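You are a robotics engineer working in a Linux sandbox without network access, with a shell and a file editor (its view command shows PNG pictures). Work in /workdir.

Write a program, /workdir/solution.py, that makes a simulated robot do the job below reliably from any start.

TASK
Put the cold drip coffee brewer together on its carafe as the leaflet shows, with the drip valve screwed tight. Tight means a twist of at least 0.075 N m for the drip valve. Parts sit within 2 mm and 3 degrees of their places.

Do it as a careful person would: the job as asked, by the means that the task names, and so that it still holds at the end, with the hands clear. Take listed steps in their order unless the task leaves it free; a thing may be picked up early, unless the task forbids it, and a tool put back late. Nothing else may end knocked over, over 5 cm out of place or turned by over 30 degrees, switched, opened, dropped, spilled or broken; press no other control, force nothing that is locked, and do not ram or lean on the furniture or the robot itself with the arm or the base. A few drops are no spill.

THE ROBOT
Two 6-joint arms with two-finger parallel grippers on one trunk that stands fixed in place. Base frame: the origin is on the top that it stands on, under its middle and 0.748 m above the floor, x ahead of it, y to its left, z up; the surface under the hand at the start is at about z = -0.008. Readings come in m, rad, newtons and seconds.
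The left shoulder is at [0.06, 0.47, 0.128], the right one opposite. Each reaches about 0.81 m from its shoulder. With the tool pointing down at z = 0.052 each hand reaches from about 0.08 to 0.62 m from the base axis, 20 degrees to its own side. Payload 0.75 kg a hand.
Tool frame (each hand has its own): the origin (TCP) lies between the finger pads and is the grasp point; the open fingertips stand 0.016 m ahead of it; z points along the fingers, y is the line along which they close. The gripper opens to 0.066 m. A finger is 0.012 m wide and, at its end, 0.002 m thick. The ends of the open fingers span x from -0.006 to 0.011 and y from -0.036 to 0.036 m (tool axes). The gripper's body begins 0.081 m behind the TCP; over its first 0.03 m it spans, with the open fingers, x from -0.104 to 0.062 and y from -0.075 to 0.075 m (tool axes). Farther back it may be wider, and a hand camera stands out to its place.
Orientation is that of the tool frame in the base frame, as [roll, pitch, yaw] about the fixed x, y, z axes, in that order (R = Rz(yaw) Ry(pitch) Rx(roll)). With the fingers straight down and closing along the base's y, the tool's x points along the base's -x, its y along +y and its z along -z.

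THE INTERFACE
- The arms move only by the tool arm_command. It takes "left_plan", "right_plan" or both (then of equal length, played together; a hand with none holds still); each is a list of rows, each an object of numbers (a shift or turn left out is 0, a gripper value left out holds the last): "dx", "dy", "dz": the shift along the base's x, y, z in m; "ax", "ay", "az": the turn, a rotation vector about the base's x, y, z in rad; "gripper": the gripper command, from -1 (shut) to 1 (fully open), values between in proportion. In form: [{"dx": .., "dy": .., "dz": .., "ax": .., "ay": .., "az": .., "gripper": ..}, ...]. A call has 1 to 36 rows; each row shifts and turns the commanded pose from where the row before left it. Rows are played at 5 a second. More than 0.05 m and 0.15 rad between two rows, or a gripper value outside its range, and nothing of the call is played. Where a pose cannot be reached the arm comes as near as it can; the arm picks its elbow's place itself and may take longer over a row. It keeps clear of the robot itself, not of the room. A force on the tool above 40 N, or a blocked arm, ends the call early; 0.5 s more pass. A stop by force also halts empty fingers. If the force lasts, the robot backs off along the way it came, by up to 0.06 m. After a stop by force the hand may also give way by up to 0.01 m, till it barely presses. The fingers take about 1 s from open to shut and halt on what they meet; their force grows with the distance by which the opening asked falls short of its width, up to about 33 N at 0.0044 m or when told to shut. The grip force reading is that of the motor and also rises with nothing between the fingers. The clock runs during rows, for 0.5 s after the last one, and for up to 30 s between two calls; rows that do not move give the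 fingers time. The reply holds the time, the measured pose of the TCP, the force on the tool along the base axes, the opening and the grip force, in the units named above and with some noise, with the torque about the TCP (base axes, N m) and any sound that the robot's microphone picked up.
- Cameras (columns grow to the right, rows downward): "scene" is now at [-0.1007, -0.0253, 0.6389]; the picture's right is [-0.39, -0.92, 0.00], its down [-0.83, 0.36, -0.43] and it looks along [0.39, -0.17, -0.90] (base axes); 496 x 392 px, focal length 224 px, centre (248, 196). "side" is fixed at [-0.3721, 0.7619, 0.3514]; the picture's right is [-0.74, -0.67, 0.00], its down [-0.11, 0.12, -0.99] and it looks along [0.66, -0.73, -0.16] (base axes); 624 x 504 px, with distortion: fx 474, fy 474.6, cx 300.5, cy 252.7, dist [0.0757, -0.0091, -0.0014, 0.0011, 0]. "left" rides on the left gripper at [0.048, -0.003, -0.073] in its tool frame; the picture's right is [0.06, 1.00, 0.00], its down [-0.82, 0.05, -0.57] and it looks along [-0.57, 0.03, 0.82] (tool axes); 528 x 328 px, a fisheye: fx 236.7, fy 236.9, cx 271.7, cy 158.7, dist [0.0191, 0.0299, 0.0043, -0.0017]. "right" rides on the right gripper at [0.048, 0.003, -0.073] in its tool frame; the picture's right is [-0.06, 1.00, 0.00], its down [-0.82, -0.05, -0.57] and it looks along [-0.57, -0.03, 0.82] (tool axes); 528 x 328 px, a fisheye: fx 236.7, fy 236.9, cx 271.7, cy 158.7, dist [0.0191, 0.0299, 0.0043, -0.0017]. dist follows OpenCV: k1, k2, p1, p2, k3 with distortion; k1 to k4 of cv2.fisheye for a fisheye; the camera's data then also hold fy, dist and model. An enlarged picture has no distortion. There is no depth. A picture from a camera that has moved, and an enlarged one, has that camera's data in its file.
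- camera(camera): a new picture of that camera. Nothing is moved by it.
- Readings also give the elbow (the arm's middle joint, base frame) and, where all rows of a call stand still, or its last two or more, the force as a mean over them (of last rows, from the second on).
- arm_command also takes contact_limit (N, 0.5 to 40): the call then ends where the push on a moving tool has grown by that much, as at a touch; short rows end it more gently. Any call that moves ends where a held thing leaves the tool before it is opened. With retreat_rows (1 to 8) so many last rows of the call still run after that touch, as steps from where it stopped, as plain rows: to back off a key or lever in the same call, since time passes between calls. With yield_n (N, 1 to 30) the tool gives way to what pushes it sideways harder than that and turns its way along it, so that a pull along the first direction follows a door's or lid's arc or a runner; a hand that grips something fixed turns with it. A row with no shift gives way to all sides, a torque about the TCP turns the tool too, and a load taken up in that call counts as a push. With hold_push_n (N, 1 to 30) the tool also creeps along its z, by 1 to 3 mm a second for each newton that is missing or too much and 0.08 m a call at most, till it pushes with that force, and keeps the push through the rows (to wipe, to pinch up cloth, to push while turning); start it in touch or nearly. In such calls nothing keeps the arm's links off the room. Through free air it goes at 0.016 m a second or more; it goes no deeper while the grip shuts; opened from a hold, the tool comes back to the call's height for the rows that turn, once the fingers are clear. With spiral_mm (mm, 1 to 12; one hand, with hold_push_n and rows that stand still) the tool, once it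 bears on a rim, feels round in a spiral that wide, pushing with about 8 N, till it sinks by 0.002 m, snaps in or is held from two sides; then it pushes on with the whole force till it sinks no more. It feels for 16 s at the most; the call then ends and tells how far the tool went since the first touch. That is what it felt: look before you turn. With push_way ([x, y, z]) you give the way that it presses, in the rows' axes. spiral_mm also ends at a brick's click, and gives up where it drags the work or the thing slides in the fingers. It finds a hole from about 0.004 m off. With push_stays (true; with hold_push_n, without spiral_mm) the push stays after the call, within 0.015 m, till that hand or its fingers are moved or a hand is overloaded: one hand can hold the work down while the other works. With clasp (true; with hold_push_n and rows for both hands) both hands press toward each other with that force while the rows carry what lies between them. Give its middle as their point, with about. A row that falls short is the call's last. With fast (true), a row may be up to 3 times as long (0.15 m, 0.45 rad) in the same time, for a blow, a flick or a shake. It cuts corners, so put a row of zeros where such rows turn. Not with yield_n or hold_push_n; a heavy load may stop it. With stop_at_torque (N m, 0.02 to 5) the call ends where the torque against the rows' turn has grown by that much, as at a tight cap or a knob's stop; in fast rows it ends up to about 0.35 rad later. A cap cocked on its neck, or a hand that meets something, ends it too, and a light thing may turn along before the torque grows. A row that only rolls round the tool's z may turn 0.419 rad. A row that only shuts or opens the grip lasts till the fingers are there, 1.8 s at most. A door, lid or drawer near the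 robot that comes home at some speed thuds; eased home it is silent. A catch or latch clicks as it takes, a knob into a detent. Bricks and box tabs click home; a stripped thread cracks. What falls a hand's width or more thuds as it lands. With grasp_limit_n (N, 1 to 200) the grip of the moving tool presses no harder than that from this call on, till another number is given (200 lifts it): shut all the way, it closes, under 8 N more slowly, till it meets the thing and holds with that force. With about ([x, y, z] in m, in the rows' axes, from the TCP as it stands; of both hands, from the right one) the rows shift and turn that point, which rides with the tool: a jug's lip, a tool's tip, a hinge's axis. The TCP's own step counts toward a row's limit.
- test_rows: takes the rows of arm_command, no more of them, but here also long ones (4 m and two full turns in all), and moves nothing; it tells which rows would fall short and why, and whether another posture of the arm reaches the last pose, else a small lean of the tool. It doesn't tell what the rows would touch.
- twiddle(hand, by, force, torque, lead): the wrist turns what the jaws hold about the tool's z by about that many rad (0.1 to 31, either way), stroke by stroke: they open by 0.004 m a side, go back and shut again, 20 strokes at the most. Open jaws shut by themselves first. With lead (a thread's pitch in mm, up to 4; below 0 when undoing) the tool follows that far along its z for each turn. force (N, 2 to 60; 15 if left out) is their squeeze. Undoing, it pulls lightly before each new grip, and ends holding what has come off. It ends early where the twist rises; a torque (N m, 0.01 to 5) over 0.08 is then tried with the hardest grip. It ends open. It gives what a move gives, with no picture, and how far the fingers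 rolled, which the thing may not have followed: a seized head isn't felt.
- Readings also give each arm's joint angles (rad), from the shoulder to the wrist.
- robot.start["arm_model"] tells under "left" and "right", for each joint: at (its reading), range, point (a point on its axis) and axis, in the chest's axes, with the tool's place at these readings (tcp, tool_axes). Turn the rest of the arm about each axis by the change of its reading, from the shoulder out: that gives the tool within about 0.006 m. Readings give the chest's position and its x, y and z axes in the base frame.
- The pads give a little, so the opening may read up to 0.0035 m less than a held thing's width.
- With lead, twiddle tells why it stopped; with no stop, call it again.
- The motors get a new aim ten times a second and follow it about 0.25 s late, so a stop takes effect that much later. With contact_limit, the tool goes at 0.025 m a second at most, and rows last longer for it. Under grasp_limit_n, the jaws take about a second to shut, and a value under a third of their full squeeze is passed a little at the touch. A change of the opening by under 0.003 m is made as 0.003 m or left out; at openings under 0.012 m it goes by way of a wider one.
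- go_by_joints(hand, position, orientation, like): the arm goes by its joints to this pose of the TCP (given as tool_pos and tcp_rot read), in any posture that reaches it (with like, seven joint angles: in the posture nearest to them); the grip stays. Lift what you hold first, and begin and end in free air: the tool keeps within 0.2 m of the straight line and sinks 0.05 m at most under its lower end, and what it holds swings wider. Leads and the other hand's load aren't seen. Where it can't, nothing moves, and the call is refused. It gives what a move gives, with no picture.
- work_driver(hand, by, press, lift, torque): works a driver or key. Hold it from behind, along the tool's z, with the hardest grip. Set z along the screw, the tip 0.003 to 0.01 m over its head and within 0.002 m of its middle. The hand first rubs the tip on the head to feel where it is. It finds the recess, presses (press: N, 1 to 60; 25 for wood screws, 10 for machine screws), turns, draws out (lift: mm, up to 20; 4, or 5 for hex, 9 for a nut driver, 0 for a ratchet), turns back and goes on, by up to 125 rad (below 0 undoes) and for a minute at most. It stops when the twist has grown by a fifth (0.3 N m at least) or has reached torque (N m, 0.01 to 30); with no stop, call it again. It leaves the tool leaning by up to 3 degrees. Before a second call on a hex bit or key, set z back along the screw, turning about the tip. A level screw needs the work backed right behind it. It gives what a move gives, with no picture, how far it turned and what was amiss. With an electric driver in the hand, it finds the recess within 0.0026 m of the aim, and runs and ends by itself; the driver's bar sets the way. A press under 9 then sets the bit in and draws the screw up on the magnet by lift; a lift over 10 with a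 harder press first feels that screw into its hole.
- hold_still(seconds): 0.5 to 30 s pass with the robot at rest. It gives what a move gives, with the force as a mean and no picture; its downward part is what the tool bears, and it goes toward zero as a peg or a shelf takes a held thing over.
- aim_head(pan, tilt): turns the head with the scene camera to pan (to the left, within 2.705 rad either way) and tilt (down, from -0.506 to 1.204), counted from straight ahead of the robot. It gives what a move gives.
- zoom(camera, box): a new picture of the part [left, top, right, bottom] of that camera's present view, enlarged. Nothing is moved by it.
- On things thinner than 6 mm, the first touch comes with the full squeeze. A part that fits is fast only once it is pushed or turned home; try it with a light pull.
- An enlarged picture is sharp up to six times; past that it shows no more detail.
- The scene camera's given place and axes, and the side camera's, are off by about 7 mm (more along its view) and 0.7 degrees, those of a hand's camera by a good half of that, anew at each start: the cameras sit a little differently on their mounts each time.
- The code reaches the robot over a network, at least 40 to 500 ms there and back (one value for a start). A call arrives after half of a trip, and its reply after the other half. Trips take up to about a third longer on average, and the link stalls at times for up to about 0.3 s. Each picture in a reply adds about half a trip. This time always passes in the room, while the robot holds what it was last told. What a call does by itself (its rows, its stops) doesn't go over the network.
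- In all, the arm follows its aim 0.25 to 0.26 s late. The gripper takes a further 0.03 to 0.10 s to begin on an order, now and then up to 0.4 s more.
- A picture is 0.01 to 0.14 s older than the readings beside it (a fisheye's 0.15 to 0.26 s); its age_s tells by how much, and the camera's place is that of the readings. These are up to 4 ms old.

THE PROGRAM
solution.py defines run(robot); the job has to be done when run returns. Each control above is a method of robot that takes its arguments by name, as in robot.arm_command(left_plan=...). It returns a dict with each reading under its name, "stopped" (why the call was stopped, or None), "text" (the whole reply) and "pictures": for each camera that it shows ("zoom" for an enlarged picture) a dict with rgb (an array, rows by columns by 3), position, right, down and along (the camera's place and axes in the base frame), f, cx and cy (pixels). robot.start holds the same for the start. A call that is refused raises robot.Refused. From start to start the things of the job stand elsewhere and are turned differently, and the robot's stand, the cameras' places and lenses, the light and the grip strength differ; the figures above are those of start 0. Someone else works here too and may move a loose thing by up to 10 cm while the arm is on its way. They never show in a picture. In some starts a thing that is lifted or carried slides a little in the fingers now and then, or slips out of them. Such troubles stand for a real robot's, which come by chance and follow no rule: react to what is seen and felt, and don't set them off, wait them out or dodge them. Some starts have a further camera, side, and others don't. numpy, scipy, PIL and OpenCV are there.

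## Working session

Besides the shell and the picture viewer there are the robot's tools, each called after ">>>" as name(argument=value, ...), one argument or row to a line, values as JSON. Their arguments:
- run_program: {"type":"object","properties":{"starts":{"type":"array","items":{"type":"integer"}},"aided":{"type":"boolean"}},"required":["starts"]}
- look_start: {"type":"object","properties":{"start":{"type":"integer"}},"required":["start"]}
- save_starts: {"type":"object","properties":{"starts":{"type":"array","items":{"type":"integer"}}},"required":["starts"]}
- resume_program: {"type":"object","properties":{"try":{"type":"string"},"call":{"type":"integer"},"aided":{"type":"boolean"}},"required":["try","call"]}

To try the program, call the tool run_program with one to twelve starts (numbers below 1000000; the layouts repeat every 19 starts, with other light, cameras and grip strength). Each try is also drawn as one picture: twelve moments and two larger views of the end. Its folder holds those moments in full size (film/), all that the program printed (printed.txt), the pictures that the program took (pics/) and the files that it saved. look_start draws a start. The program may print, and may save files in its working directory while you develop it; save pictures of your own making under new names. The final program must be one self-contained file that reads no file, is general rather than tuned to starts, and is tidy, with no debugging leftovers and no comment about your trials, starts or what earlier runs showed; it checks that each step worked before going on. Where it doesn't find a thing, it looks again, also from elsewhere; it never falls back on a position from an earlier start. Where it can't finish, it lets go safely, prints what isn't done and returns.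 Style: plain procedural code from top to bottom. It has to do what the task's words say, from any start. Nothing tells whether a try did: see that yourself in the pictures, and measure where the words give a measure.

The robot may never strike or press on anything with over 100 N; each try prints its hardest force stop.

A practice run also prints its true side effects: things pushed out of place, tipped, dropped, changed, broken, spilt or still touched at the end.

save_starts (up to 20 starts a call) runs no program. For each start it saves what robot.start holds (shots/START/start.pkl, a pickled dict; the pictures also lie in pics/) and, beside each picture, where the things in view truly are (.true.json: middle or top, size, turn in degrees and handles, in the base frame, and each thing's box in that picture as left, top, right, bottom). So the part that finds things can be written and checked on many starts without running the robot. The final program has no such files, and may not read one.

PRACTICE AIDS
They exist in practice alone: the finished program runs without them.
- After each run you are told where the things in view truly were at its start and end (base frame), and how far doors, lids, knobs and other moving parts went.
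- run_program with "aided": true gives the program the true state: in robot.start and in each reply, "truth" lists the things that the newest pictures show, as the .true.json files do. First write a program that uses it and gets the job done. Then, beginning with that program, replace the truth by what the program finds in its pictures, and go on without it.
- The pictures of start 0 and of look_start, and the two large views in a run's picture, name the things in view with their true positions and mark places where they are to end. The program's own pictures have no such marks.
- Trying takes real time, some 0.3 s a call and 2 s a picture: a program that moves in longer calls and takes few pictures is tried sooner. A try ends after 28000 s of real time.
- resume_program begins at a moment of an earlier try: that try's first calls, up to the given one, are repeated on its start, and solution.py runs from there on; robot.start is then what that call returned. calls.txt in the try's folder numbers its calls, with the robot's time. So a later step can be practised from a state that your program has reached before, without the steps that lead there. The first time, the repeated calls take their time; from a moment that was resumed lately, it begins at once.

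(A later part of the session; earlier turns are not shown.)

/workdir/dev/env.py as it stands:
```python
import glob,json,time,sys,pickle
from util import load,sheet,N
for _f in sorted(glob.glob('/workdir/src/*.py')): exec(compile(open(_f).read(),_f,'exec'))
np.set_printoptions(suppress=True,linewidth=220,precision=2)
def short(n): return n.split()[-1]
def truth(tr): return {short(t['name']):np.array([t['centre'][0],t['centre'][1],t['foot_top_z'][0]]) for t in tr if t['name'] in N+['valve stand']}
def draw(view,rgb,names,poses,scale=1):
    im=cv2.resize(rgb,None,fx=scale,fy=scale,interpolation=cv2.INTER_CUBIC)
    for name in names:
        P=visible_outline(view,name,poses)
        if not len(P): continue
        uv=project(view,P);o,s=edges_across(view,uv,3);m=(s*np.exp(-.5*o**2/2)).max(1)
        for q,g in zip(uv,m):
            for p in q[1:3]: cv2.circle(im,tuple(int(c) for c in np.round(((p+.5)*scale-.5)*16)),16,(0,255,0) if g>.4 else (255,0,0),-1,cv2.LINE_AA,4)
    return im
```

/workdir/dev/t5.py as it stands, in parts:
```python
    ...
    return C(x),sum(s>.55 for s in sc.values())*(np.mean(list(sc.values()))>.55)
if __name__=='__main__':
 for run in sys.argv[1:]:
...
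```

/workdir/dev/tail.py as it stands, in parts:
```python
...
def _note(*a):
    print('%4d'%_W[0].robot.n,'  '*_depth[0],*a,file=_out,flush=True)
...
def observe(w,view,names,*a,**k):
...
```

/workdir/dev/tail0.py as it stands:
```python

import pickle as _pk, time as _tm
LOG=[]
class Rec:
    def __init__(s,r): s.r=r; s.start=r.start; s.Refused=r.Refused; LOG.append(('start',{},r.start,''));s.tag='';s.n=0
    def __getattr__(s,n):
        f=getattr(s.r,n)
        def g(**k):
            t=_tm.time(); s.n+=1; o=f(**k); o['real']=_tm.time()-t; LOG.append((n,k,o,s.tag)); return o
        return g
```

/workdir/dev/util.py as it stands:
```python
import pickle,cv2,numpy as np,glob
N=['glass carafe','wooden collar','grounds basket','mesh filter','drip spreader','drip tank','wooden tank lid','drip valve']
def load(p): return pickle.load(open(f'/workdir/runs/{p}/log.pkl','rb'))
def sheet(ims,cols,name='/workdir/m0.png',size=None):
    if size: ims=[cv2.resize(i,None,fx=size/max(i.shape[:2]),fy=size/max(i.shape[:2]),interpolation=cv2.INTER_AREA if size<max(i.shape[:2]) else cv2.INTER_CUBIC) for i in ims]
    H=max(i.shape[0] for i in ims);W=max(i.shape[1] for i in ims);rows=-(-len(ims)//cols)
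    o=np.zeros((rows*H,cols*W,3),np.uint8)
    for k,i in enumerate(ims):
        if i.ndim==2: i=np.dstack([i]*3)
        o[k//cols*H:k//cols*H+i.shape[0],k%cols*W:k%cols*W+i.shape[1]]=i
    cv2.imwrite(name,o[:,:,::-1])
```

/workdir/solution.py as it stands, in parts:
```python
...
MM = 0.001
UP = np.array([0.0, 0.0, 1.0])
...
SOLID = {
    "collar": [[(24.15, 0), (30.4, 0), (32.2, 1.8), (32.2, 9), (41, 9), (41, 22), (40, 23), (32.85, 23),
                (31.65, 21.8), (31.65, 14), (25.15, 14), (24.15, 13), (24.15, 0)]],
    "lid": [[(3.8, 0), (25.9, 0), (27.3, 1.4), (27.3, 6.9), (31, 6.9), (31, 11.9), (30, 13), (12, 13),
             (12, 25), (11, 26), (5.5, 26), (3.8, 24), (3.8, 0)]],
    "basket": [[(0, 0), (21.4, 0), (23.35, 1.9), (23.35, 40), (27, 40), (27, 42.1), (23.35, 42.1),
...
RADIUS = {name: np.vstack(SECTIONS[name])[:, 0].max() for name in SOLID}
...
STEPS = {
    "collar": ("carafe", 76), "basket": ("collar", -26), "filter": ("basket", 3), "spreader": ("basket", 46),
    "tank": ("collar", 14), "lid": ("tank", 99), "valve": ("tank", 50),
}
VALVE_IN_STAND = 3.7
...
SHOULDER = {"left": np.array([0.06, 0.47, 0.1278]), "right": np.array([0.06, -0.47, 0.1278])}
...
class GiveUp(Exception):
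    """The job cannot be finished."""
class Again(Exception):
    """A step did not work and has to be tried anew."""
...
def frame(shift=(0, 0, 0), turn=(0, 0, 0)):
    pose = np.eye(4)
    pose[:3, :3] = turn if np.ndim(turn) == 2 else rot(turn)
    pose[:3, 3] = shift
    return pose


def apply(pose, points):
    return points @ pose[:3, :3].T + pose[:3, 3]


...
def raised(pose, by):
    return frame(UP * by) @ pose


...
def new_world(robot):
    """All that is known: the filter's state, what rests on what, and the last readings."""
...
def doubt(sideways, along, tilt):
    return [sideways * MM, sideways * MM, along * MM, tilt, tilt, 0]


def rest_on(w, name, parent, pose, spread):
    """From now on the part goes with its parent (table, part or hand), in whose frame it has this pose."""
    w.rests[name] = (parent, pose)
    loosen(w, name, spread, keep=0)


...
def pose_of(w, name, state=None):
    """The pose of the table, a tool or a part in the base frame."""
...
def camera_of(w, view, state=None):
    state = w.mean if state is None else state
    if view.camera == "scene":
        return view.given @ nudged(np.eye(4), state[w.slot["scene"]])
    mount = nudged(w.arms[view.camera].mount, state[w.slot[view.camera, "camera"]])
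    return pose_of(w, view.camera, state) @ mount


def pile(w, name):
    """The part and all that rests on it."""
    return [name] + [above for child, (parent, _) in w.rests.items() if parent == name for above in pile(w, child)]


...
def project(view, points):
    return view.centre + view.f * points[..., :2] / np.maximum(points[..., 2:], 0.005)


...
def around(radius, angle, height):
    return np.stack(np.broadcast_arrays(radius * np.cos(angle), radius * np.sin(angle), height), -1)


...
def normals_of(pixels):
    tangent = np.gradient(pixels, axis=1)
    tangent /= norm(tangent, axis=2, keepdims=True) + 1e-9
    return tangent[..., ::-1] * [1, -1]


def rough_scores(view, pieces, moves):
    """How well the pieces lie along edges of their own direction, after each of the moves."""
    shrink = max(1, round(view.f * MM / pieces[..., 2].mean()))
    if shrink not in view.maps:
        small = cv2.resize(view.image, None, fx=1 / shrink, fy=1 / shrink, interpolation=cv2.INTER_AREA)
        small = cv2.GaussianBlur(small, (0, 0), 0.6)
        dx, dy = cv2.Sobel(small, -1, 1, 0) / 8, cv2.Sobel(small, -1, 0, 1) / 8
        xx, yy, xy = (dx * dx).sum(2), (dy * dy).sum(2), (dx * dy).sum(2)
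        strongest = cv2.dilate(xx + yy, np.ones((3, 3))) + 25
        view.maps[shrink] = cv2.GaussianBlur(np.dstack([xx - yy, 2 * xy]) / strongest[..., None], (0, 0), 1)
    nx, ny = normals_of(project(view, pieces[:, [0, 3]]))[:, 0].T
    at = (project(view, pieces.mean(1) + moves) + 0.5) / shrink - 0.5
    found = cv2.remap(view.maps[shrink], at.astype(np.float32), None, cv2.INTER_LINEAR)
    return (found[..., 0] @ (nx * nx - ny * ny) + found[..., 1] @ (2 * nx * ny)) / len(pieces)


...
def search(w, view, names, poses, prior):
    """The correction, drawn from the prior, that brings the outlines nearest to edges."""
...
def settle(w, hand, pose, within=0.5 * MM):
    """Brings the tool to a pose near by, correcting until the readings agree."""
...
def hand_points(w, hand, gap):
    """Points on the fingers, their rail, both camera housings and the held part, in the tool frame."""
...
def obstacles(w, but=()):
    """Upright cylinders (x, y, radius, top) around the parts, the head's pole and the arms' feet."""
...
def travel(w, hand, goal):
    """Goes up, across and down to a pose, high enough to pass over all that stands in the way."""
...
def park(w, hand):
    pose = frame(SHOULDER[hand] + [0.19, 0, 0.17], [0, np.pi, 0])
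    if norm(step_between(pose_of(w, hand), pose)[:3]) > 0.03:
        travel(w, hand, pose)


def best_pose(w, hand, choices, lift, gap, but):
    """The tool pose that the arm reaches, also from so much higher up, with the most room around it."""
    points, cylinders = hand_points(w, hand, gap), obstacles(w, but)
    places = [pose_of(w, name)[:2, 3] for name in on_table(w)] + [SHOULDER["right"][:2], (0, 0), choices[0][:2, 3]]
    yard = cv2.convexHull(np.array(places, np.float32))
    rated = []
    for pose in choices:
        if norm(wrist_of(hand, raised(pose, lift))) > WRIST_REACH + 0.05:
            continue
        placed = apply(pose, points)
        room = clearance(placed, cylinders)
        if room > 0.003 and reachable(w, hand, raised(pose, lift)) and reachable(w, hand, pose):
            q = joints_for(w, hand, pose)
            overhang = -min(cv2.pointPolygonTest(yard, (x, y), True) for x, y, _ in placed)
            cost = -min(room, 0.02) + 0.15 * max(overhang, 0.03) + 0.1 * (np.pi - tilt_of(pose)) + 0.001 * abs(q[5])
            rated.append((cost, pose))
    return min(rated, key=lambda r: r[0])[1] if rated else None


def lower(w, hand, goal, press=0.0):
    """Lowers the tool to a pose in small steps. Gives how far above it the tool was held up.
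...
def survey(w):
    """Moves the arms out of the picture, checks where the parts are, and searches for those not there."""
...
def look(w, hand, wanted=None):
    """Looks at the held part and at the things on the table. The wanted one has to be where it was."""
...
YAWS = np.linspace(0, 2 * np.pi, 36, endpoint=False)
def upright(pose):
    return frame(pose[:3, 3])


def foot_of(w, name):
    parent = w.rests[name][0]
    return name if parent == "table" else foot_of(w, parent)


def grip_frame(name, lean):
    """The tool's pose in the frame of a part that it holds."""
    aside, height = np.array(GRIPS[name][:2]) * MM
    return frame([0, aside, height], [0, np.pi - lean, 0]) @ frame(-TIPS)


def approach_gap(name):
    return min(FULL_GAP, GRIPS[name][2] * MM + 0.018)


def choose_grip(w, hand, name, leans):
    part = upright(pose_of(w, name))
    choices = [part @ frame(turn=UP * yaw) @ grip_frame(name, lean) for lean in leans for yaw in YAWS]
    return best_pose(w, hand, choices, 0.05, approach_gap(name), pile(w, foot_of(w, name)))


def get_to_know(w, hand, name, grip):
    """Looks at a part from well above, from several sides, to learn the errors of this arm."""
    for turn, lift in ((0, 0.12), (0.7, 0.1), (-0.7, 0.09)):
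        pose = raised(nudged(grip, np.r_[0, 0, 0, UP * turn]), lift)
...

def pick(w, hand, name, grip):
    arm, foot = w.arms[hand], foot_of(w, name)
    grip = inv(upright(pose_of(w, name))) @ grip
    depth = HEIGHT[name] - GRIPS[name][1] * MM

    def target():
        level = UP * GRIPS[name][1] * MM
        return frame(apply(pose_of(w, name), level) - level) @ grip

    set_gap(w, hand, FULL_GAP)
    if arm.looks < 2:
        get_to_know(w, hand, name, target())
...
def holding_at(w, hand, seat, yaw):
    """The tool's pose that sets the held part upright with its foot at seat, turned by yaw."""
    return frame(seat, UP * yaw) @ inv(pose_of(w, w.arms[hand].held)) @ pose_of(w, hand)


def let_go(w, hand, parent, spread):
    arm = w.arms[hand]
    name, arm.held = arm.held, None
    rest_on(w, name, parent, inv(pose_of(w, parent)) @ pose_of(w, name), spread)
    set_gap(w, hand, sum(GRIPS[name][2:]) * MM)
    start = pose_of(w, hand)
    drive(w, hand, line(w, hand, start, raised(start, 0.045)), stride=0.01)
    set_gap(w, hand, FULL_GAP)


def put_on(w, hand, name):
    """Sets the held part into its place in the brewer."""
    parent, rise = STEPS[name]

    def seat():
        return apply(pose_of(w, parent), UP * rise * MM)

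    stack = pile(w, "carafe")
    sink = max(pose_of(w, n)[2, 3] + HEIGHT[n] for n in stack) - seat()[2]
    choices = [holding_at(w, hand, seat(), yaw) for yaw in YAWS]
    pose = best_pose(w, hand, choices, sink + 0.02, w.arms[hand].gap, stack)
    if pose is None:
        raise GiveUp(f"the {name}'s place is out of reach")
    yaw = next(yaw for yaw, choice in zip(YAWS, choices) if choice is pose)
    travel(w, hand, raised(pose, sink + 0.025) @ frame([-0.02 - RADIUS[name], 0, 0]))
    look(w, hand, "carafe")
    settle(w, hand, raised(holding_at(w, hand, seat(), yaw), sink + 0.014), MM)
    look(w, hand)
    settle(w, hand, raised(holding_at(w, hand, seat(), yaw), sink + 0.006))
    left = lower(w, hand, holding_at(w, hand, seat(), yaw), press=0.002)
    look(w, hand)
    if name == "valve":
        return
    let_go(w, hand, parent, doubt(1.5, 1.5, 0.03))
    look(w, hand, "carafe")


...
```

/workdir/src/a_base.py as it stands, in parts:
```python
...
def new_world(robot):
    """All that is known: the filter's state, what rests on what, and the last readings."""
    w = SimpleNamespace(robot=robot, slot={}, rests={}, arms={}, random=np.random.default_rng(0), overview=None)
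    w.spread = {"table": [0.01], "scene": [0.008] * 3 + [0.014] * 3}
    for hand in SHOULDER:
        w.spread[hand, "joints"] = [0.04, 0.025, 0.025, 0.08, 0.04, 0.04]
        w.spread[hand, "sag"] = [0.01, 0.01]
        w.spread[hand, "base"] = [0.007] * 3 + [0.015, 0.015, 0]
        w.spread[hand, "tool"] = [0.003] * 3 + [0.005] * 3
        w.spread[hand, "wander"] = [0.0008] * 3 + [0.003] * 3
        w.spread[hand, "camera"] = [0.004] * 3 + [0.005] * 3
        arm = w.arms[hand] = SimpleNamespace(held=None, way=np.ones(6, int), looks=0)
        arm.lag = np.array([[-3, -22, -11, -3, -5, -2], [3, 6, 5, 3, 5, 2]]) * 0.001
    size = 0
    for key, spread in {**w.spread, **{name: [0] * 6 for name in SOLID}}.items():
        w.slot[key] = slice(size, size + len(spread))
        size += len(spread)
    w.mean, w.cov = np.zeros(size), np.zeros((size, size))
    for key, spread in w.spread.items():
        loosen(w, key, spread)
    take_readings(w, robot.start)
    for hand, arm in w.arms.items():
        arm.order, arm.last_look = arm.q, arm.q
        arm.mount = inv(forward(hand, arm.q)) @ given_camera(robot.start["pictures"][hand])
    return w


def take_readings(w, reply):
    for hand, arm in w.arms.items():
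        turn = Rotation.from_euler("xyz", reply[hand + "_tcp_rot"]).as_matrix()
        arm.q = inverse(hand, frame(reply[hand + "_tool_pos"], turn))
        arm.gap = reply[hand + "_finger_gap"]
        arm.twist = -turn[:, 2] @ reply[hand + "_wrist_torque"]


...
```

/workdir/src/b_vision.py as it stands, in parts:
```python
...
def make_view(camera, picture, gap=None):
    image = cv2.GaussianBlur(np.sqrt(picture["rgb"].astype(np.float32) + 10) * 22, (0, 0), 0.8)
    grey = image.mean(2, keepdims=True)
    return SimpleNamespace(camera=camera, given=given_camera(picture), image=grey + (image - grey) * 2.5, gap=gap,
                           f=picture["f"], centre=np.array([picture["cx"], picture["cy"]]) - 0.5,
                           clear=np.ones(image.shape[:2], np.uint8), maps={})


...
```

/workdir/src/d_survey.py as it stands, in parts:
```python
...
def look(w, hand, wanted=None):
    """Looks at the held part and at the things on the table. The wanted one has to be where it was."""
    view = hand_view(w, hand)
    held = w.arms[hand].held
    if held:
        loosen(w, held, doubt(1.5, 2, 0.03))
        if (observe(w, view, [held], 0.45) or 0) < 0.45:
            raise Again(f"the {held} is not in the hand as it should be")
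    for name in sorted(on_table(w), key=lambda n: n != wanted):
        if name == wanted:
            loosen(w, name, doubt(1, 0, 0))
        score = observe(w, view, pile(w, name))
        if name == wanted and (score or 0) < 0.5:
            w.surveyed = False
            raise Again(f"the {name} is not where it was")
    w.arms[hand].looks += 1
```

```bash
cd /workdir/src && cat > f_job.py <<'EOF'
def free_spots(w, name, farthest, room):
    """Bare places on the table, at most so far from the right shoulder, the handiest first."""
    spots = np.mgrid[0.09:0.42:0.015, -0.45:0.13:0.015, 0:1].reshape(3, -1).T + pose_of(w, "table")[:3, 3]
    spots = spots[abs(norm((spots - SHOULDER["right"])[:, :2], axis=1) - farthest + 0.09) < 0.09]
    cylinders = obstacles(w, [name])
    gaps = (norm(spots[:, None, :2] - cylinders[:, :2], axis=2) - cylinders[:, 2]).min(1) - RADIUS[name]
    disc = around(np.linspace(0, RADIUS[name] + 0.02, 24)[:, None], YAWS, 0).reshape(-1, 3)
    pixels = project(w.overview, apply(inv(camera_of(w, w.overview)), spots[:, None] + disc))
    edges = cv2.remap(norm(edge_map(w.overview, 1), axis=2), pixels.astype(np.float32), None, cv2.INTER_LINEAR)
    cost = norm(spots - pose_of(w, name)[:3, 3], axis=1) - 10 * np.minimum(gaps, room)
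    return [spots[i] for i in np.argsort(cost) if gaps[i] > 0.02 and edges[i].max() < 0.22]


def shift(w, hand, name, farthest, room):
    """Moves a part to a free place on the table nearer to the right arm."""
    if w.arms[hand].held != name:
        pick(w, hand, name, (0.25, 0.35, 0.5, 0.65) if hand == "left" else (0, 0.15, 0.3, 0.45, 0.6))
    for spot in free_spots(w, name, farthest, room):
        yaw = choose_yaw(w, hand, spot, 0.03, [])
        if yaw is not None:
            break
    else:
        w.surveyed = False
        raise Again(f"there is no free place for the {name}")
    travel(w, hand, raised(holding_at(w, hand, spot, yaw), 0.035))
    look(w, hand)
    settle(w, hand, raised(holding_at(w, hand, spot, yaw), 0.01), 1.5 * MM)
    lower(w, hand, holding_at(w, hand, spot, yaw), press=MM)
    let_go(w, hand, "table", upright(pose_of(w, name)) * [[1], [1], [0], [1]] + np.diag([0, 0, 1, 0]), doubt(3, 0.3, 0.003))
    look(w, hand, name)
    if hand == "left":
        park(w, hand)


def distance_from(w, hand, name):
    return norm((pose_of(w, name)[:3, 3] - SHOULDER[hand])[:2])


def bring_near(w, name, right_hand_range):
    """Has the left hand pass a part over if it lies too far away for the right one."""
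    far = distance_from(w, "right", name) > max(right_hand_range, distance_from(w, "left", name))
    if w.arms["left"].held == name or (far and w.arms["right"].held != name):
        park(w, "right")
        shift(w, "left", name, 0.53, 0.04)


def stand_carafe(w):
    """Makes sure that the carafe stands where the right hand can work from straight above."""
    bring_near(w, "carafe", 0.64)
    if w.arms["right"].held or not 0.2 < distance_from(w, "right", "carafe") < 0.405:
        shift(w, "right", "carafe", 0.37, 0.06)


def fit_part(w, name):
    bring_near(w, name, 0.56 if name == "filter" else 0.61)
    if w.arms["right"].held != name:
        pick(w, "right", name, (0, 0.1, 0.2, 0.3, 0.4))
    put_on(w, "right", name)


def keep_trying(w, step, *arguments):
    for _ in range(4):
        try:
            if not w.surveyed:
                survey(w)
            return step(w, *arguments)
        except Again as trouble:
            reason = trouble
    raise GiveUp(reason)


def run(robot):
    w = new_world(robot)
    w.surveyed = False
    for name in SOLID:
        rest_on(w, name, "table", frame([-9, 0, 0]), doubt(0, 0, 0))
    rest_on(w, "valve", "stand", frame(UP * VALVE_IN_STAND * MM), doubt(1.5, 0.5, 0.015))
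    keep_trying(w, stand_carafe)
    for name in STEPS:
        keep_trying(w, fit_part, name)
EOF
cat > ../dev/ed.py <<'EOF'
import glob
def sub(old,new,count=1):
    hits=[f for f in glob.glob('/workdir/src/*.py') if old in open(f).read()]
    assert len(hits)==1,(hits,old)
    s=open(hits[0]).read();assert s.count(old)==count,(s.count(old),old)
    open(hits[0],'w').write(s.replace(old,new))
def func(name,new):
    import re
    for f in glob.glob('/workdir/src/*.py'):
        s=open(f).read();m=re.search(r'^def %s\(.*?(?=^def |^# ---|^[A-Z_]+ =|\Z)'%name,s,re.S|re.M)
        if m: open(f,'w').write(s[:m.start()]+(new.strip('\n')+'\n\n\n' if new else '')+s[m.end():]);return
    raise KeyError(name)
EOF
cd ../dev && python - <<'EOF'
from ed import *
func('rough_scores','''
def edge_map(view, shrink):
    """Strength and direction of the edges in the shrunken view, as vectors at twice their angle."""
    if shrink not in view.maps:
        small = cv2.resize(view.image, None, fx=1 / shrink, fy=1 / shrink, interpolation=cv2.INTER_AREA)
        small = cv2.GaussianBlur(small, (0, 0), 0.6)
        dx, dy = cv2.Sobel(small, -1, 1, 0) / 8, cv2.Sobel(small, -1, 0, 1) / 8
        xx, yy, xy = (dx * dx).sum(2), (dy * dy).sum(2), (dx * dy).sum(2)
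        strongest = cv2.dilate(xx + yy, np.ones((3, 3))) + 25
        view.maps[shrink] = cv2.GaussianBlur(np.dstack([xx - yy, 2 * xy]) / strongest[..., None], (0, 0), 1)
    return view.maps[shrink]


def rough_scores(view, pieces, moves):
    """How well the pieces lie along edges of their own direction, after each of the moves."""
    shrink = max(1, round(view.f * MM / pieces[..., 2].mean()))
    nx, ny = normals_of(project(view, pieces[:, [0, 3]]))[:, 0].T
    at = (project(view, pieces.mean(1) + moves) + 0.5) / shrink - 0.5
    found = cv2.remap(edge_map(view, shrink), at.astype(np.float32), None, cv2.INTER_LINEAR)
    return (found[..., 0] @ (nx * nx - ny * ny) + found[..., 1] @ (2 * nx * ny)) / len(pieces)
''')
sub('''def best_pose(w, hand, choices, lift, gap, but):
    """The tool pose that the arm reaches, also from so much higher up, with the most room around it."""
    points, cylinders = hand_points(w, hand, gap), obstacles(w, but)
''','''def best_choice(w, hand, choices, lift, points, but):
    """Which of these tool poses the arm reaches, also from so much higher up, with the most room around it.

    Room is counted from the known things, and from the edge of the ground that they stand on.
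    """
    cylinders = obstacles(w, but)
''')
sub("for pose in choices:","for index, pose in enumerate(choices):")
sub("""            rated.append((cost, pose))
    return min(rated, key=lambda r: r[0])[1] if rated else None""","""            rated.append((cost, index))
    return min(rated)[1] if rated else None""")
func('choose_grip','''
def choose_grip(w, hand, name, leans):
    grips = [frame(turn=UP * yaw) @ grip_frame(name, lean) for lean in leans for yaw in YAWS]
    points = hand_points(w, hand, approach_gap(name))
    index = best_choice(w, hand, upright(pose_of(w, name)) @ grips, 0.04, points, pile(w, foot_of(w, name)))
    if index is None:
        raise GiveUp(f"I cannot get at the {name}")
    return grips[index]
''')
sub("def pick(w, hand, name, grip):","def pick(w, hand, name, leans):")
sub("    grip = inv(upright(pose_of(w, name))) @ grip\n","    grip = choose_grip(w, hand, name, leans)\n")
sub('''def let_go(w, hand, parent, spread):''','''def choose_yaw(w, hand, seat, lift, but, step_back=0.0):
    points = hand_points(w, hand, w.arms[hand].gap + 0.012)
    points = np.vstack([points, points - [step_back, 0, lift]])
    index = best_choice(w, hand, [holding_at(w, hand, seat, yaw) for yaw in YAWS], lift, points, but)
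    return None if index is None else YAWS[index]


def let_go(w, hand, parent, pose, spread):''')
sub("inv(pose_of(w, parent)) @ pose_of(w, name), spread)","pose, spread)")
sub('''    choices = [holding_at(w, hand, seat(), yaw) for yaw in YAWS]
    pose = best_pose(w, hand, choices, sink + 0.02, w.arms[hand].gap, stack)
    if pose is None:
        raise GiveUp(f"the {name}'s place is out of reach")
    yaw = next(yaw for yaw, choice in zip(YAWS, choices) if choice is pose)
    travel(w, hand, raised(pose, sink + 0.025) @ frame([-0.02 - RADIUS[name], 0, 0]))
''','''    step_back = RADIUS[name] + 0.02
    yaw = choose_yaw(w, hand, seat(), sink + 0.014, stack, step_back)
    if yaw is None:
        raise GiveUp(f"the {name}'s place is out of reach")
    travel(w, hand, raised(holding_at(w, hand, seat() + around(step_back, yaw, 0), yaw), sink + 0.035))
''')
sub('''    return frame(seat, UP * yaw) @ inv(pose_of(w, w.arms[hand].held)) @ pose_of(w, hand)''','''    grip = inv(pose_of(w, w.arms[hand].held)) @ pose_of(w, hand)
    return frame(seat, UP * (yaw - np.arctan2(-grip[0, 1], grip[1, 1]))) @ grip''')
sub("let_go(w, hand, parent, doubt","let_go(w, hand, parent, frame(UP * rise * MM), doubt")
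sub('''upright(pose_of(w, name)) * [[1], [1], [0], [1]] + np.diag([0, 0, 1, 0])''','frame(spot * [1, 1, 0])')
EOF
cat > /workdir/dev/b.sh <<'EOF'
cd /workdir && cat src/*.py dev/tail0.py dev/tail.py > solution.py && python -m py_compile solution.py
EOF
sh b.sh
```

```text
(no output)
```

>>> run_program(
  starts=[0],
  aided=true,
)

```text
start 0: the program crashed; ended at 430 s after 259 calls; force stops 0; side effects: wj filter is still touched; picture: runs/011_start0/film.png
truly, at the start (base frame, m): glass carafe middle [0.133, -0.227, 0.034], turned -19.0 degrees; wooden collar middle [0.184, -0.097, 0.003], turned 153.0 degrees; grounds basket middle [0.292, -0.099, 0.018], turned 164.0 degrees; mesh filter middle [0.335, 0.04, 0.012], turned 157.0 degrees; drip spreader middle [0.444, 0.006, 0.0], turned -74.0 degrees; drip tank middle [0.319, -0.276, 0.045], turned -141.0 degrees; wooden tank lid middle [0.191, -0.365, 0.005], turned 86.0 degrees; drip valve middle [0.352, -0.43, 0.047], turned 57.0 degrees; arcade stick case middle [0.361, 0.508, 0.037], turned -96.0 degrees; valve stand middle [0.353, -0.431, 0.014], turned -123.0 degrees; shaft sleeve middle [0.405, 0.297, 0.014], turned 84.0 degrees; arcade stick leaflet middle [0.663, 0.477, 0.125], turned -96.0 degrees; small black button middle [0.317, 0.312, 0.004], turned 84.0 degrees; small black button middle [0.256, 0.318, 0.004], turned 84.0 degrees; dust washer middle [0.399, 0.24, 0.013], turned 84.0 degrees; tea set leaflet middle [0.36, -0.713, 0.125], turned -96.0 degrees
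truly, at the end (base frame, m): glass carafe middle [0.133, -0.227, 0.034], turned -19.0 degrees; wooden collar middle [0.134, -0.226, 0.08], turned -111.0 degrees; grounds basket middle [0.134, -0.226, 0.069], turned 175.0 degrees; mesh filter middle [0.135, -0.226, 0.068], turned -96.0 degrees; drip spreader middle [0.444, 0.006, 0.0], turned -74.0 degrees; drip tank middle [0.319, -0.276, 0.045], turned -141.0 degrees; wooden tank lid middle [0.191, -0.365, 0.005], turned 86.0 degrees; drip valve middle [0.352, -0.43, 0.047], turned 57.0 degrees; valve stand middle [0.353, -0.431, 0.014], turned -123.0 degrees; arcade stick case middle [0.361, 0.508, 0.037], turned -96.0 degrees; small black button middle [0.256, 0.318, 0.004], turned 84.0 degrees; small black button middle [0.317, 0.312, 0.004], turned 84.0 degrees; small orange button middle [0.25, 0.257, 0.004], turned 84.0 degrees; shaft sleeve middle [0.405, 0.297, 0.014], turned 84.0 degrees; small black button middle [0.311, 0.251, 0.004], turned 84.0 degrees; dust washer middle [0.399, 0.24, 0.013], turned 84.0 degrees
real 447 s, calls 411 s
Traceback (most recent call last):
  File "solution.py", line 1017, in run
    try: _run(Rec(robot))
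         ~~~~^^^^^^^^^^^^
  File "solution.py", line 960, in run
    keep_trying(w, fit_part, name)
    ~~~~~~~~~~~^^^^^^^^^^^^^^^^^^^
  File "solution.py", line 949, in keep_trying
    raise GiveUp(reason)
<run_path>.GiveUp: the filter is not in the hand as it should be
```

```bash
cd /workdir; tail -n +34 runs/011_start0/trace.txt | head -130
```

```text
  38    obs cara 0.70 d [-0.0 0.0 0.1] on table [130.7 -222.4 0.0] ax [-0.0 -0.1]
  38    obs coll 0.78 d [0.8 -0.6 -0.3] on table [114.8 -96.5 -0.0] ax [0.0 0.0]
  38  pick right collar
  39    set_gap 66.0->65.9 n=1
  40    travel [131 -64 71][0.5 -4.8 -4.3][-1.6 -0.5 -0.4] n=1
  41    obs coll 0.87 d [-0.1 -0.3 0.4] on table [114.9 -96.4 -0.0] ax [0.1 0.0]
  42    settle [-0.8 -0.2 -0.2][-0.2 -0.1 -0.9] n=1
  43    obs coll 0.88 d [0.1 0.1 -0.1] on table [115.0 -96.4 -0.0] ax [0.1 0.0]
  44    set_gap 27.4->27.0 n=1
  49    settle [0.4 -0.0 0.2][-0.2 -0.2 0.0] n=5
  53    lower [0.5 -0.2 0.7][-0.0 -0.0 0.0] n=4
  54    set_gap 0.0->7.6 n=1
  55    obs coll 0.85 d [-0.4 0.7 -0.5] on right [0.9 -36.0 0.7] ax [-0.3 0.2]
  57    obs coll 0.88 d [-0.0 -0.0 -0.1] on right [0.9 -36.0 0.8] ax [-0.2 0.2]
  57  put_on right collar
  58    travel [107 -151 145][-0.5 0.6 3.7][1.5 0.7 0.3] n=1
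  59    obs coll 0.90 d [-0.1 -0.0 0.0] on right [1.0 -36.0 0.8] ax [-0.2 0.1]
  59    obs cara 0.53 d [-0.9 0.5 1.3] on table [130.1 -222.9 0.0] ax [-0.0 -0.1]
  62    settle [-0.6 0.3 1.7][0.4 0.1 -0.1] n=3
  63    obs coll 0.90 d [-0.0 -0.0 -0.1] on right [1.0 -36.0 0.8] ax [-0.2 0.1]
  63    obs cara 0.63 d [-0.1 -0.4 -0.3] on table [130.1 -222.8 0.0] ax [-0.0 -0.1]
  65    settle [-0.2 -0.4 -0.8][-0.2 -0.1 -0.1] n=2
  70    lower [0.0 0.9 0.1][0.2 -0.0 -0.1] n=5
  71    obs coll 0.88 d [0.3 -0.2 0.6] on right [1.0 -36.1 0.2] ax [-0.4 0.9]
  71    obs cara 0.59 d [-0.1 0.2 0.5] on table [129.8 -223.0 0.1] ax [-0.0 -0.1]
  71    let_go right carafe
  72      set_gap 21.4->21.7 n=1
  74      set_gap 66.0->65.9 n=1
  75    obs cara+coll 0.79 d [0.8 0.6 -0.1] on carafe [0.4 0.5 76.1] ax [-0.1 -0.3]
  75  pick right basket
  76    set_gap 66.0->65.9 n=1
  77    travel [289 -90 101][0.1 -1.8 -6.3][-0.3 0.1 0.2] n=1
  78    obs bask 0.87 d [-0.1 0.2 1.0] on table [287.0 -93.7 0.1] ax [0.1 -0.0]
  80    settle [0.7 -0.3 -2.3][0.1 0.0 0.0] n=2
  81    obs bask 0.87 d [-0.1 -0.1 0.0] on table [286.9 -93.8 0.1] ax [0.1 -0.0]
  82    set_gap 64.7->65.9 n=1
  85    settle [-0.1 0.5 -1.3][-0.0 0.1 -0.1] n=3
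  89    lower [-0.2 -0.1 -0.6][0.0 -0.1 -0.1] n=4
  90    set_gap 0.0->45.4 n=1
  91    obs bask 0.84 d [-0.3 0.2 -0.3] on right [-0.1 0.0 -0.4] ax [0.0 0.1]
  93    obs bask 0.86 d [0.0 0.1 0.0] on right [-0.1 -0.0 -0.4] ax [0.1 0.1]
  93  put_on right basket
  94    travel [148 -174 187][1.1 0.3 10.4][1.0 -0.3 -0.3] n=1
  95    obs bask 0.88 d [0.0 -0.1 0.0] on right [-0.1 -0.0 -0.4] ax [0.1 0.1]
  95    obs cara+coll 0.87 d [-0.3 0.0 0.2] on carafe [0.4 0.5 76.2] ax [-0.0 -0.2]
  96    settle [-0.4 -0.1 1.4][0.2 -0.3 -0.1] n=1
  97    obs bask 0.88 d [0.0 0.0 0.0] on right [-0.1 -0.0 -0.4] ax [0.1 0.1]
  97    obs cara+coll 0.84 d [0.5 0.1 0.1] on carafe [0.3 0.4 76.3] ax [-0.1 -0.1]
  99    settle [-0.0 -0.2 -0.4][-0.2 0.0 -0.1] n=2
 109    lower [-0.2 0.3 1.1][0.2 -0.0 0.3] n=10
 110    obs bask 0.89 d [-0.1 -0.1 0.1] on right [-0.1 -0.0 -0.5] ax [-0.1 0.0]
 110    obs cara+coll 0.89 d [-0.5 0.1 -0.1] on carafe [0.4 0.5 76.2] ax [0.0 -0.1]
 110    let_go right collar
 111      set_gap 52.7->52.4 n=1
 113      set_gap 66.0->65.5 n=1
 114    obs cara+coll+bask 0.86 d [0.8 0.3 1.5] on collar [0.2 0.2 -24.6] ax [0.1 0.1]
 115  travel [250 -470 298][2.9 -1.4 4.5][0.0 -0.9 0.2] n=1
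 115  shift left filter
 115    pick left filter
 116      set_gap 66.0->65.9 n=1
 116      get_to_know left filter
 117        travel [330 46 162][-5.1 0.2 -19.5][2.9 0.8 -0.4] n=1
 118        obs left 0.98 [4.5 -0.3 -3.7 -0.0 -1.9 -1.8]
 118        obs filt 0.90 d [-6.4 0.6 -7.1] on table [331.7 45.1 -0.0] ax [-0.0 -0.0]
 118        obs spre 0.82 d [1.0 3.2 -0.3] on table [440.3 11.4 -0.0] ax [0.0 0.0]
 119        travel [330 46 142][-0.8 0.0 14.7][-0.6 -1.0 -0.0] n=1
 120        obs filt 0.91 d [0.6 -2.0 0.5] on table [331.3 44.1 -0.0] ax [-0.0 -0.0]
 120        obs spre 0.84 d [0.2 -0.3 0.7] on table [440.8 10.8 -0.0] ax [0.0 0.0]
 121        travel [330 46 132][-0.6 1.3 -13.6][0.1 0.3 0.4] n=1
 122        obs filt 0.86 d [0.0 -0.2 -0.2] on table [332.1 43.7 -0.0] ax [-0.0 -0.0]
 122        obs spre 0.85 d [-0.1 0.2 -0.4] on table [441.5 10.2 -0.0] ax [0.0 0.0]
 123      travel [332 43 90][-2.9 -2.2 14.9][-0.9 -0.6 -0.9] n=1
 124      obs filt 0.86 d [0.0 0.6 -0.1] on table [332.5 43.7 -0.0] ax [-0.0 -0.0]
 124      obs spre 0.86 d [-0.1 -0.2 -0.0] on table [441.5 10.2 -0.0] ax [0.0 0.0]
 125      settle [0.1 0.4 0.7][0.3 -0.1 0.3] n=1
 126      obs filt 0.85 d [0.9 -0.4 0.5] on table [333.6 43.3 -0.0] ax [-0.0 -0.0]
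 126      obs spre 0.85 d [0.7 -0.3 0.5] on table [442.8 9.4 0.0] ax [0.0 0.0]
 127      set_gap 31.0->31.0 n=1
 132      settle [0.0 0.3 -0.9][0.2 -0.0 0.1] n=5
 136      lower [-0.0 -0.6 1.7][-0.1 -0.2 -0.2] n=4
 137      set_gap 0.0->11.6 n=1
 138      obs filt 0.76 d [-0.6 0.6 -0.5] on left [-0.2 -0.0 -0.4] ax [-14.2 0.2]
 140      obs filt 0.81 d [-0.0 0.0 0.0] on left [-0.2 0.1 -0.4] ax [-14.2 0.4]
 141    travel [345 -30 76][1.4 1.7 -1.9][0.0 0.1 -0.1] n=1
 142    obs filt 0.74 d [-0.0 -0.0 0.1] on left [-0.2 -0.0 -0.5] ax [-14.2 0.3]
 145    settle [-0.1 1.0 -0.6][0.1 -0.0 0.1] n=3
 149    lower [0.3 -1.0 -0.4][-0.3 -0.1 -0.1] n=4
 149    let_go left table
 150      set_gap 19.0->18.6 n=1
 152      set_gap 66.0->65.9 n=1
 153    obs filt 0.81 d [0.7 -1.3 -1.0] on table [345.3 -30.4 -0.0] ax [-0.0 0.0]
 153    obs spre 0.86 d [-1.0 -0.3 -0.3] on table [441.9 10.0 0.0] ax [0.0 0.0]
 154    travel [250 470 298][-4.7 -2.5 14.7][-0.8 -2.7 -0.5] n=1
 154  pick right filter
 155    set_gap 66.0->65.5 n=1
 156    travel [348 -33 88][-4.7 -4.7 -12.9][-2.6 0.7 -0.1] n=1
 157    obs filt 0.90 d [-0.1 -0.0 -0.6] on table [345.8 -30.3 -0.0] ax [0.0 -0.0]
 163    settle [-1.6 -2.7 -2.2][-0.7 0.4 0.0] n=6
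 164    obs filt 0.93 d [0.0 0.0 -0.1] on table [345.9 -30.3 -0.0] ax [0.0 -0.0]
 165    set_gap 31.0->31.5 n=1
 168    settle [-0.3 0.1 -0.4][0.0 0.0 -0.0] n=3
 172    lower [-0.5 -0.4 0.7][0.0 0.0 -0.0] n=4
 173    set_gap 0.0->11.2 n=1
 174    obs filt 0.92 d [-0.5 -0.3 0.2] on right [0.2 0.1 0.5] ax [-0.1 0.1]
 176    obs filt 0.90 d [-0.1 0.1 0.0] on right [0.2 0.1 0.5] ax [-0.3 0.0]
 176  put_on right filter
 177    travel [148 -182 180][-0.9 0.7 11.2][2.3 -0.0 0.0] n=1
 178    obs filt 0.81 d [0.2 0.1 0.0] on right [0.2 0.0 0.5] ax [-0.0 0.1]
 178    obs cara+coll+bask 0.87 d [-0.1 0.6 0.3] on collar [0.3 0.4 -24.6] ax [0.1 0.1]
 182    settle [0.1 -0.3 0.1][0.3 -0.1 -0.0] n=4
 183    obs filt 0.80 d [0.1 -0.0 -0.1] on right [0.1 -0.0 0.5] ax [-0.1 0.2]
 183    obs cara+coll+bask 0.86 d [0.1 -0.2 -0.0] on collar [0.3 0.4 -24.5] ax [0.1 0.1]
 189    settle [0.4 -0.2 -1.3][-0.1 -0.3 -0.0] n=6
 199    lower [0.2 0.3 0.3][0.1 -0.3 0.2] n=10
 200    !! Again('the filter is not in the hand as it should be')
 200  put_on right filter
 201    travel [148 -182 180][-0.1 -2.1 -2.2][-0.4 0.1 0.2] n=1
 202    obs filt 0.88 d [0.0 -0.0 -0.1] on right [0.1 -0.1 0.7] ax [-0.1 0.2]
 202    obs cara+coll+bask 0.84 d [0.1 -0.4 0.3] on collar [0.2 0.2 -24.3] ax [0.1 0.1]
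 203    settle [-0.8 0.4 1.3][0.0 0.3 -0.1] n=1
 204    obs filt 0.93 d [-0.1 -0.1 0.2] on right [0.2 -0.0 0.4] ax [-0.1 0.2]
 204    obs cara+coll+bask 0.84 d [0.1 -0.0 0.1] on collar [0.3 0.1 -24.3] ax [0.0 0.1]
 206    settle [0.2 -0.4 -0.3][-0.2 0.1 -0.2] n=2
 216    lower [-0.0 0.2 -1.2][0.1 -0.1 0.1] n=10
 217    !! Again('the filter is not in the hand as it should be')
 217  put_on right filter
 218    travel [148 -182 180][0.3 1.3 -1.0][-0.1 0.0 0.1] n=1
 219    obs filt 0.84 d [-0.5 -1.2 -0.3] on right [0.2 -0.1 0.7] ax [-2.2 -0.0]
 219    obs cara+coll+bask 0.85 d [-0.0 0.6 -0.0] on collar [0.3 0.2 -24.4] ax [0.0 0.1]
 221    settle [-0.6 0.8 0.4][0.3 -0.1 -0.1] n=2
```

```bash
cd /workdir/dev && cat > sh.py <<'EOF'
from env import *
def pictures(L):
    n=0;P={}
    for m,k,o,t in L[1:]:
        if m in('obs','drive'): continue
        n+=1
        if m=='zoom': P[n]=(k['camera'],o['pictures']['zoom'])
    return P
def overlay(L,P,c,raw=False):
    cam,pic=P[c];im=pic['rgb'].copy();txt=str(c)
    for m,k,o,t in L:
        if m=='obs' and k['call']==c and cam!='scene':
            v=make_view(cam,pic,k['gap']);v.clear=np.unpackbits(k['clear'])[:v.clear.size].reshape(v.clear.shape)
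            if not raw: im=draw(v,im,k['names'],k['poses'])
            txt+=' %s %.2f'%(k['names'][-1][:4],k['score'])
    cv2.putText(im,txt,(4,20),0,.6,(0,0,255),2);return im
if __name__=='__main__':
    L=load(sys.argv[1]);P=pictures(L);a=sys.argv[2:]
    sheet([overlay(L,P,abs(int(c)),int(c)<0) for c in a],min(len(a),3 if len(a)<7 else 4),size=528 if len(a)<4 else 400)
EOF
python - <<'EOF'
from sh import *
L=load('011_start0');P=pictures(L);ims=[overlay(L,P,c) for c in (59,63,114,200)]
for r in (4,7):
  for n,k,o,t in load(f'004_start{r}'):
    if n=='zoom' and k['camera']=='side' and 'basket' in t: ims.append(o['pictures']['zoom']['rgb'])
sheet(ims,3,size=480)
print([(t['name'],t['foot_top_z']) for t in [o for n,k,o,t in L if 'truth' in o][-1]['truth'][:5]])
import collections
for m in('zoom','arm_command'):
    r=[o['real'] for n,k,o,t in L if n==m];print(m,len(r),sum(r))
print([(len(list(k.values())[0]),round(o['real'],1)) for n,k,o,t in L if n=='arm_command'][40:80])
EOF
```

```text
[('glass carafe', [-0.008, 0.077]), ('wooden collar', [0.069, 0.092]), ('grounds basket', [0.043, 0.095]), ('mesh filter', [0.048, 0.088]), ('drip spreader', [-0.008, 0.009])]
zoom 69 73.17998766899109
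arm_command 188 335.9817144870758
[(2, 0.8), (2, 1.1), (2, 0.7), (2, 0.7), (2, 0.7), (4, 0.9), (2, 1.1), (2, 0.9), (2, 0.8), (2, 2.0), (7, 2.9), (14, 5.0), (7, 2.9), (3, 2.6), (2, 1.3), (3, 1.5), (3, 1.6), (3, 1.6), (3, 1.6), (3, 2.0), (3, 1.9), (2, 1.6), (2, 1.4), (2, 1.6), (2, 2.7), (2, 6.6), (8, 1.8), (2, 0.9), (19, 3.2), (2, 1.3), (29, 4.4), (9, 1.9), (15, 2.8), (11, 2.1), (5, 1.7), (2, 1.2), (2, 0.7), (2, 0.8), (2, 0.7), (2, 0.7)]
```

View /workdir/m0.png

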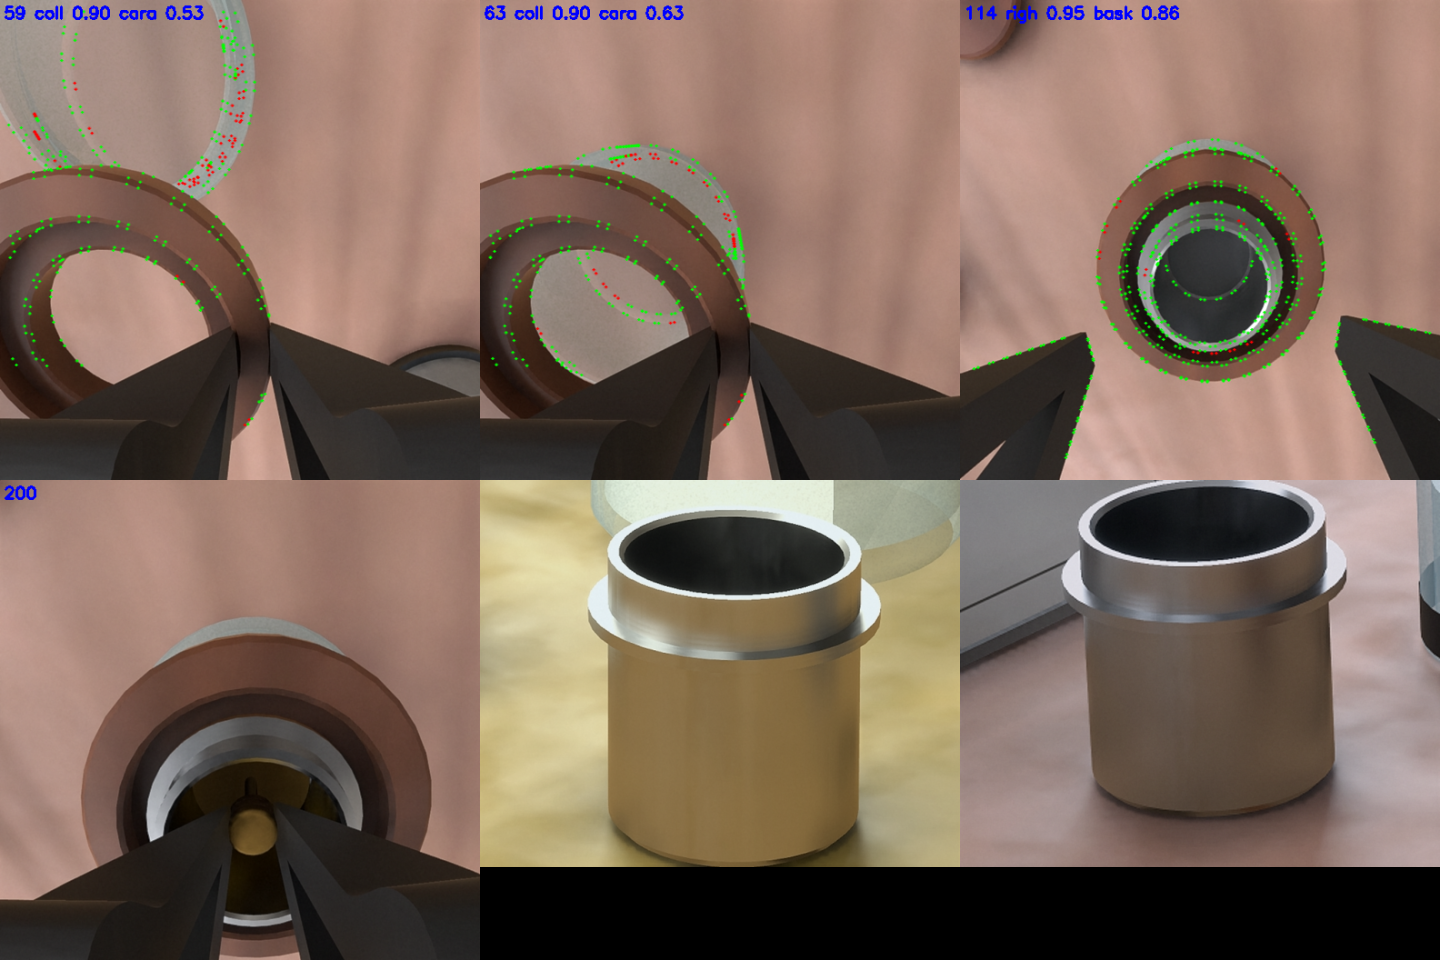

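```bash
cd /workdir/dev && python - <<'EOF'
from ed import *
sub('''        if (observe(w, view, [held], 0.45) or 0) < 0.45:
''','''        score = observe(w, view, [held], 0.45)
        if score is not None and score < 0.45:
''')
sub('''        score = observe(w, view, pile(w, name))
        if name == wanted and (score or 0) < 0.5:''','''        score = observe(w, view, pile(w, name), 0.42)
        if name == wanted and (score or 0) < 0.42:''')
sub("step_back = RADIUS[name] + 0.02","step_back = 0.045")
EOF
cat >> tail.py <<'EOF'
_kt=keep_trying;_SN={}
try: RESUME
except NameError: RESUME=None
def keep_trying(w,step,*a):
    global RESUME
    _W[0]=w;key=(step.__name__,)+a
    if RESUME:
        if key!=RESUME[1]: return
        d=_pk.loads(_pk.load(open('/workdir/runs/%s/snap.pkl'%RESUME[0],'rb'))[RESUME[-1]]);RESUME=None
        w.robot.n=d.pop('robot');vars(w).update(d);take_readings(w,w.robot.start);LOG.append(('resume',dict(call=w.robot.n),{},''))
    _note('STEP',key)
    _SN[key]=_pk.dumps({**vars(w),'robot':w.robot.n,'overview':w.overview and SimpleNamespace(**{**vars(w.overview),'image':None,'maps':{1:edge_map(w.overview,1).astype('f2')}}) if 0 else None});_pk.dump(_SN,open('snap.pkl','wb'))
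    return _kt(w,step,*a)
EOF
sed -i "s/if m in('obs','drive'): continue/if m=='resume': n=k['call']\n        if m in('obs','drive','resume'): continue/" sh.py
cat >> ../src/f_job.py <<'EOF'
    keep_trying(w, screw_in)


def screw_in(w):
    pass
EOF
sh b.sh
```

```text
(no output)
```

>>> run_program(
  starts=[1],
  aided=true,
)

```text
start 1: the program ran to its end; ended at 550 s after 373 calls; force stops 0; side effects: wj valve is still touched; picture: runs/012_start1/film.png
truly, at the start (base frame, m): glass carafe middle [0.302, -0.255, 0.041], turned 84.0 degrees; wooden collar middle [0.238, -0.096, 0.01], turned -61.0 degrees; grounds basket middle [0.362, -0.151, 0.025], turned 119.0 degrees; mesh filter middle [0.373, 0.045, 0.019], turned -122.0 degrees; drip spreader middle [0.388, -0.063, 0.007], turned 115.0 degrees; drip tank middle [0.188, -0.223, 0.052], turned -110.0 degrees; wooden tank lid middle [0.027, -0.163, 0.012], turned -34.0 degrees; drip valve middle [0.271, -0.466, 0.054], turned 93.0 degrees; arcade stick case middle [0.411, 0.461, 0.044], turned -104.0 degrees; small black button middle [0.339, 0.273, 0.011], turned 76.0 degrees; small black button middle [0.28, 0.287, 0.011], turned 76.0 degrees; shaft sleeve middle [0.424, 0.246, 0.021], turned 76.0 degrees; valve stand middle [0.272, -0.466, 0.021], turned -87.0 degrees; small black button middle [0.324, 0.213, 0.011], turned 76.0 degrees; arcade stick leaflet middle [0.705, 0.388, 0.131], turned -104.0 degrees; dust washer middle [0.41, 0.19, 0.02], turned 76.0 degrees
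truly, at the end (base frame, m): glass carafe middle [0.302, -0.255, 0.041], turned 84.0 degrees; wooden collar middle [0.302, -0.255, 0.087], turned -69.0 degrees; grounds basket middle [0.301, -0.256, 0.076], turned 180.0 degrees; mesh filter middle [0.301, -0.255, 0.073], turned 98.0 degrees; drip spreader middle [0.301, -0.256, 0.105], turned 145.0 degrees; drip tank middle [0.301, -0.255, 0.143], turned -50.0 degrees; wooden tank lid middle [0.301, -0.255, 0.202], turned 127.0 degrees; drip valve middle [0.301, -0.255, 0.191], turned 163.0 degrees; brewer leaflet middle [0.522, -0.238, 0.131], turned -102.0 degrees; valve stand middle [0.271, -0.467, 0.021], turned -87.0 degrees; arcade stick case middle [0.411, 0.461, 0.044], turned -104.0 degrees; small black button middle [0.28, 0.287, 0.011], turned 76.0 degrees; small black button middle [0.339, 0.273, 0.011], turned 76.0 degrees; small orange button middle [0.265, 0.228, 0.011], turned 76.0 degrees; small black button middle [0.324, 0.213, 0.011], turned 76.0 degrees; shaft sleeve middle [0.424, 0.246, 0.021], turned 76.0 degrees
real 632 s, calls 577 s
```

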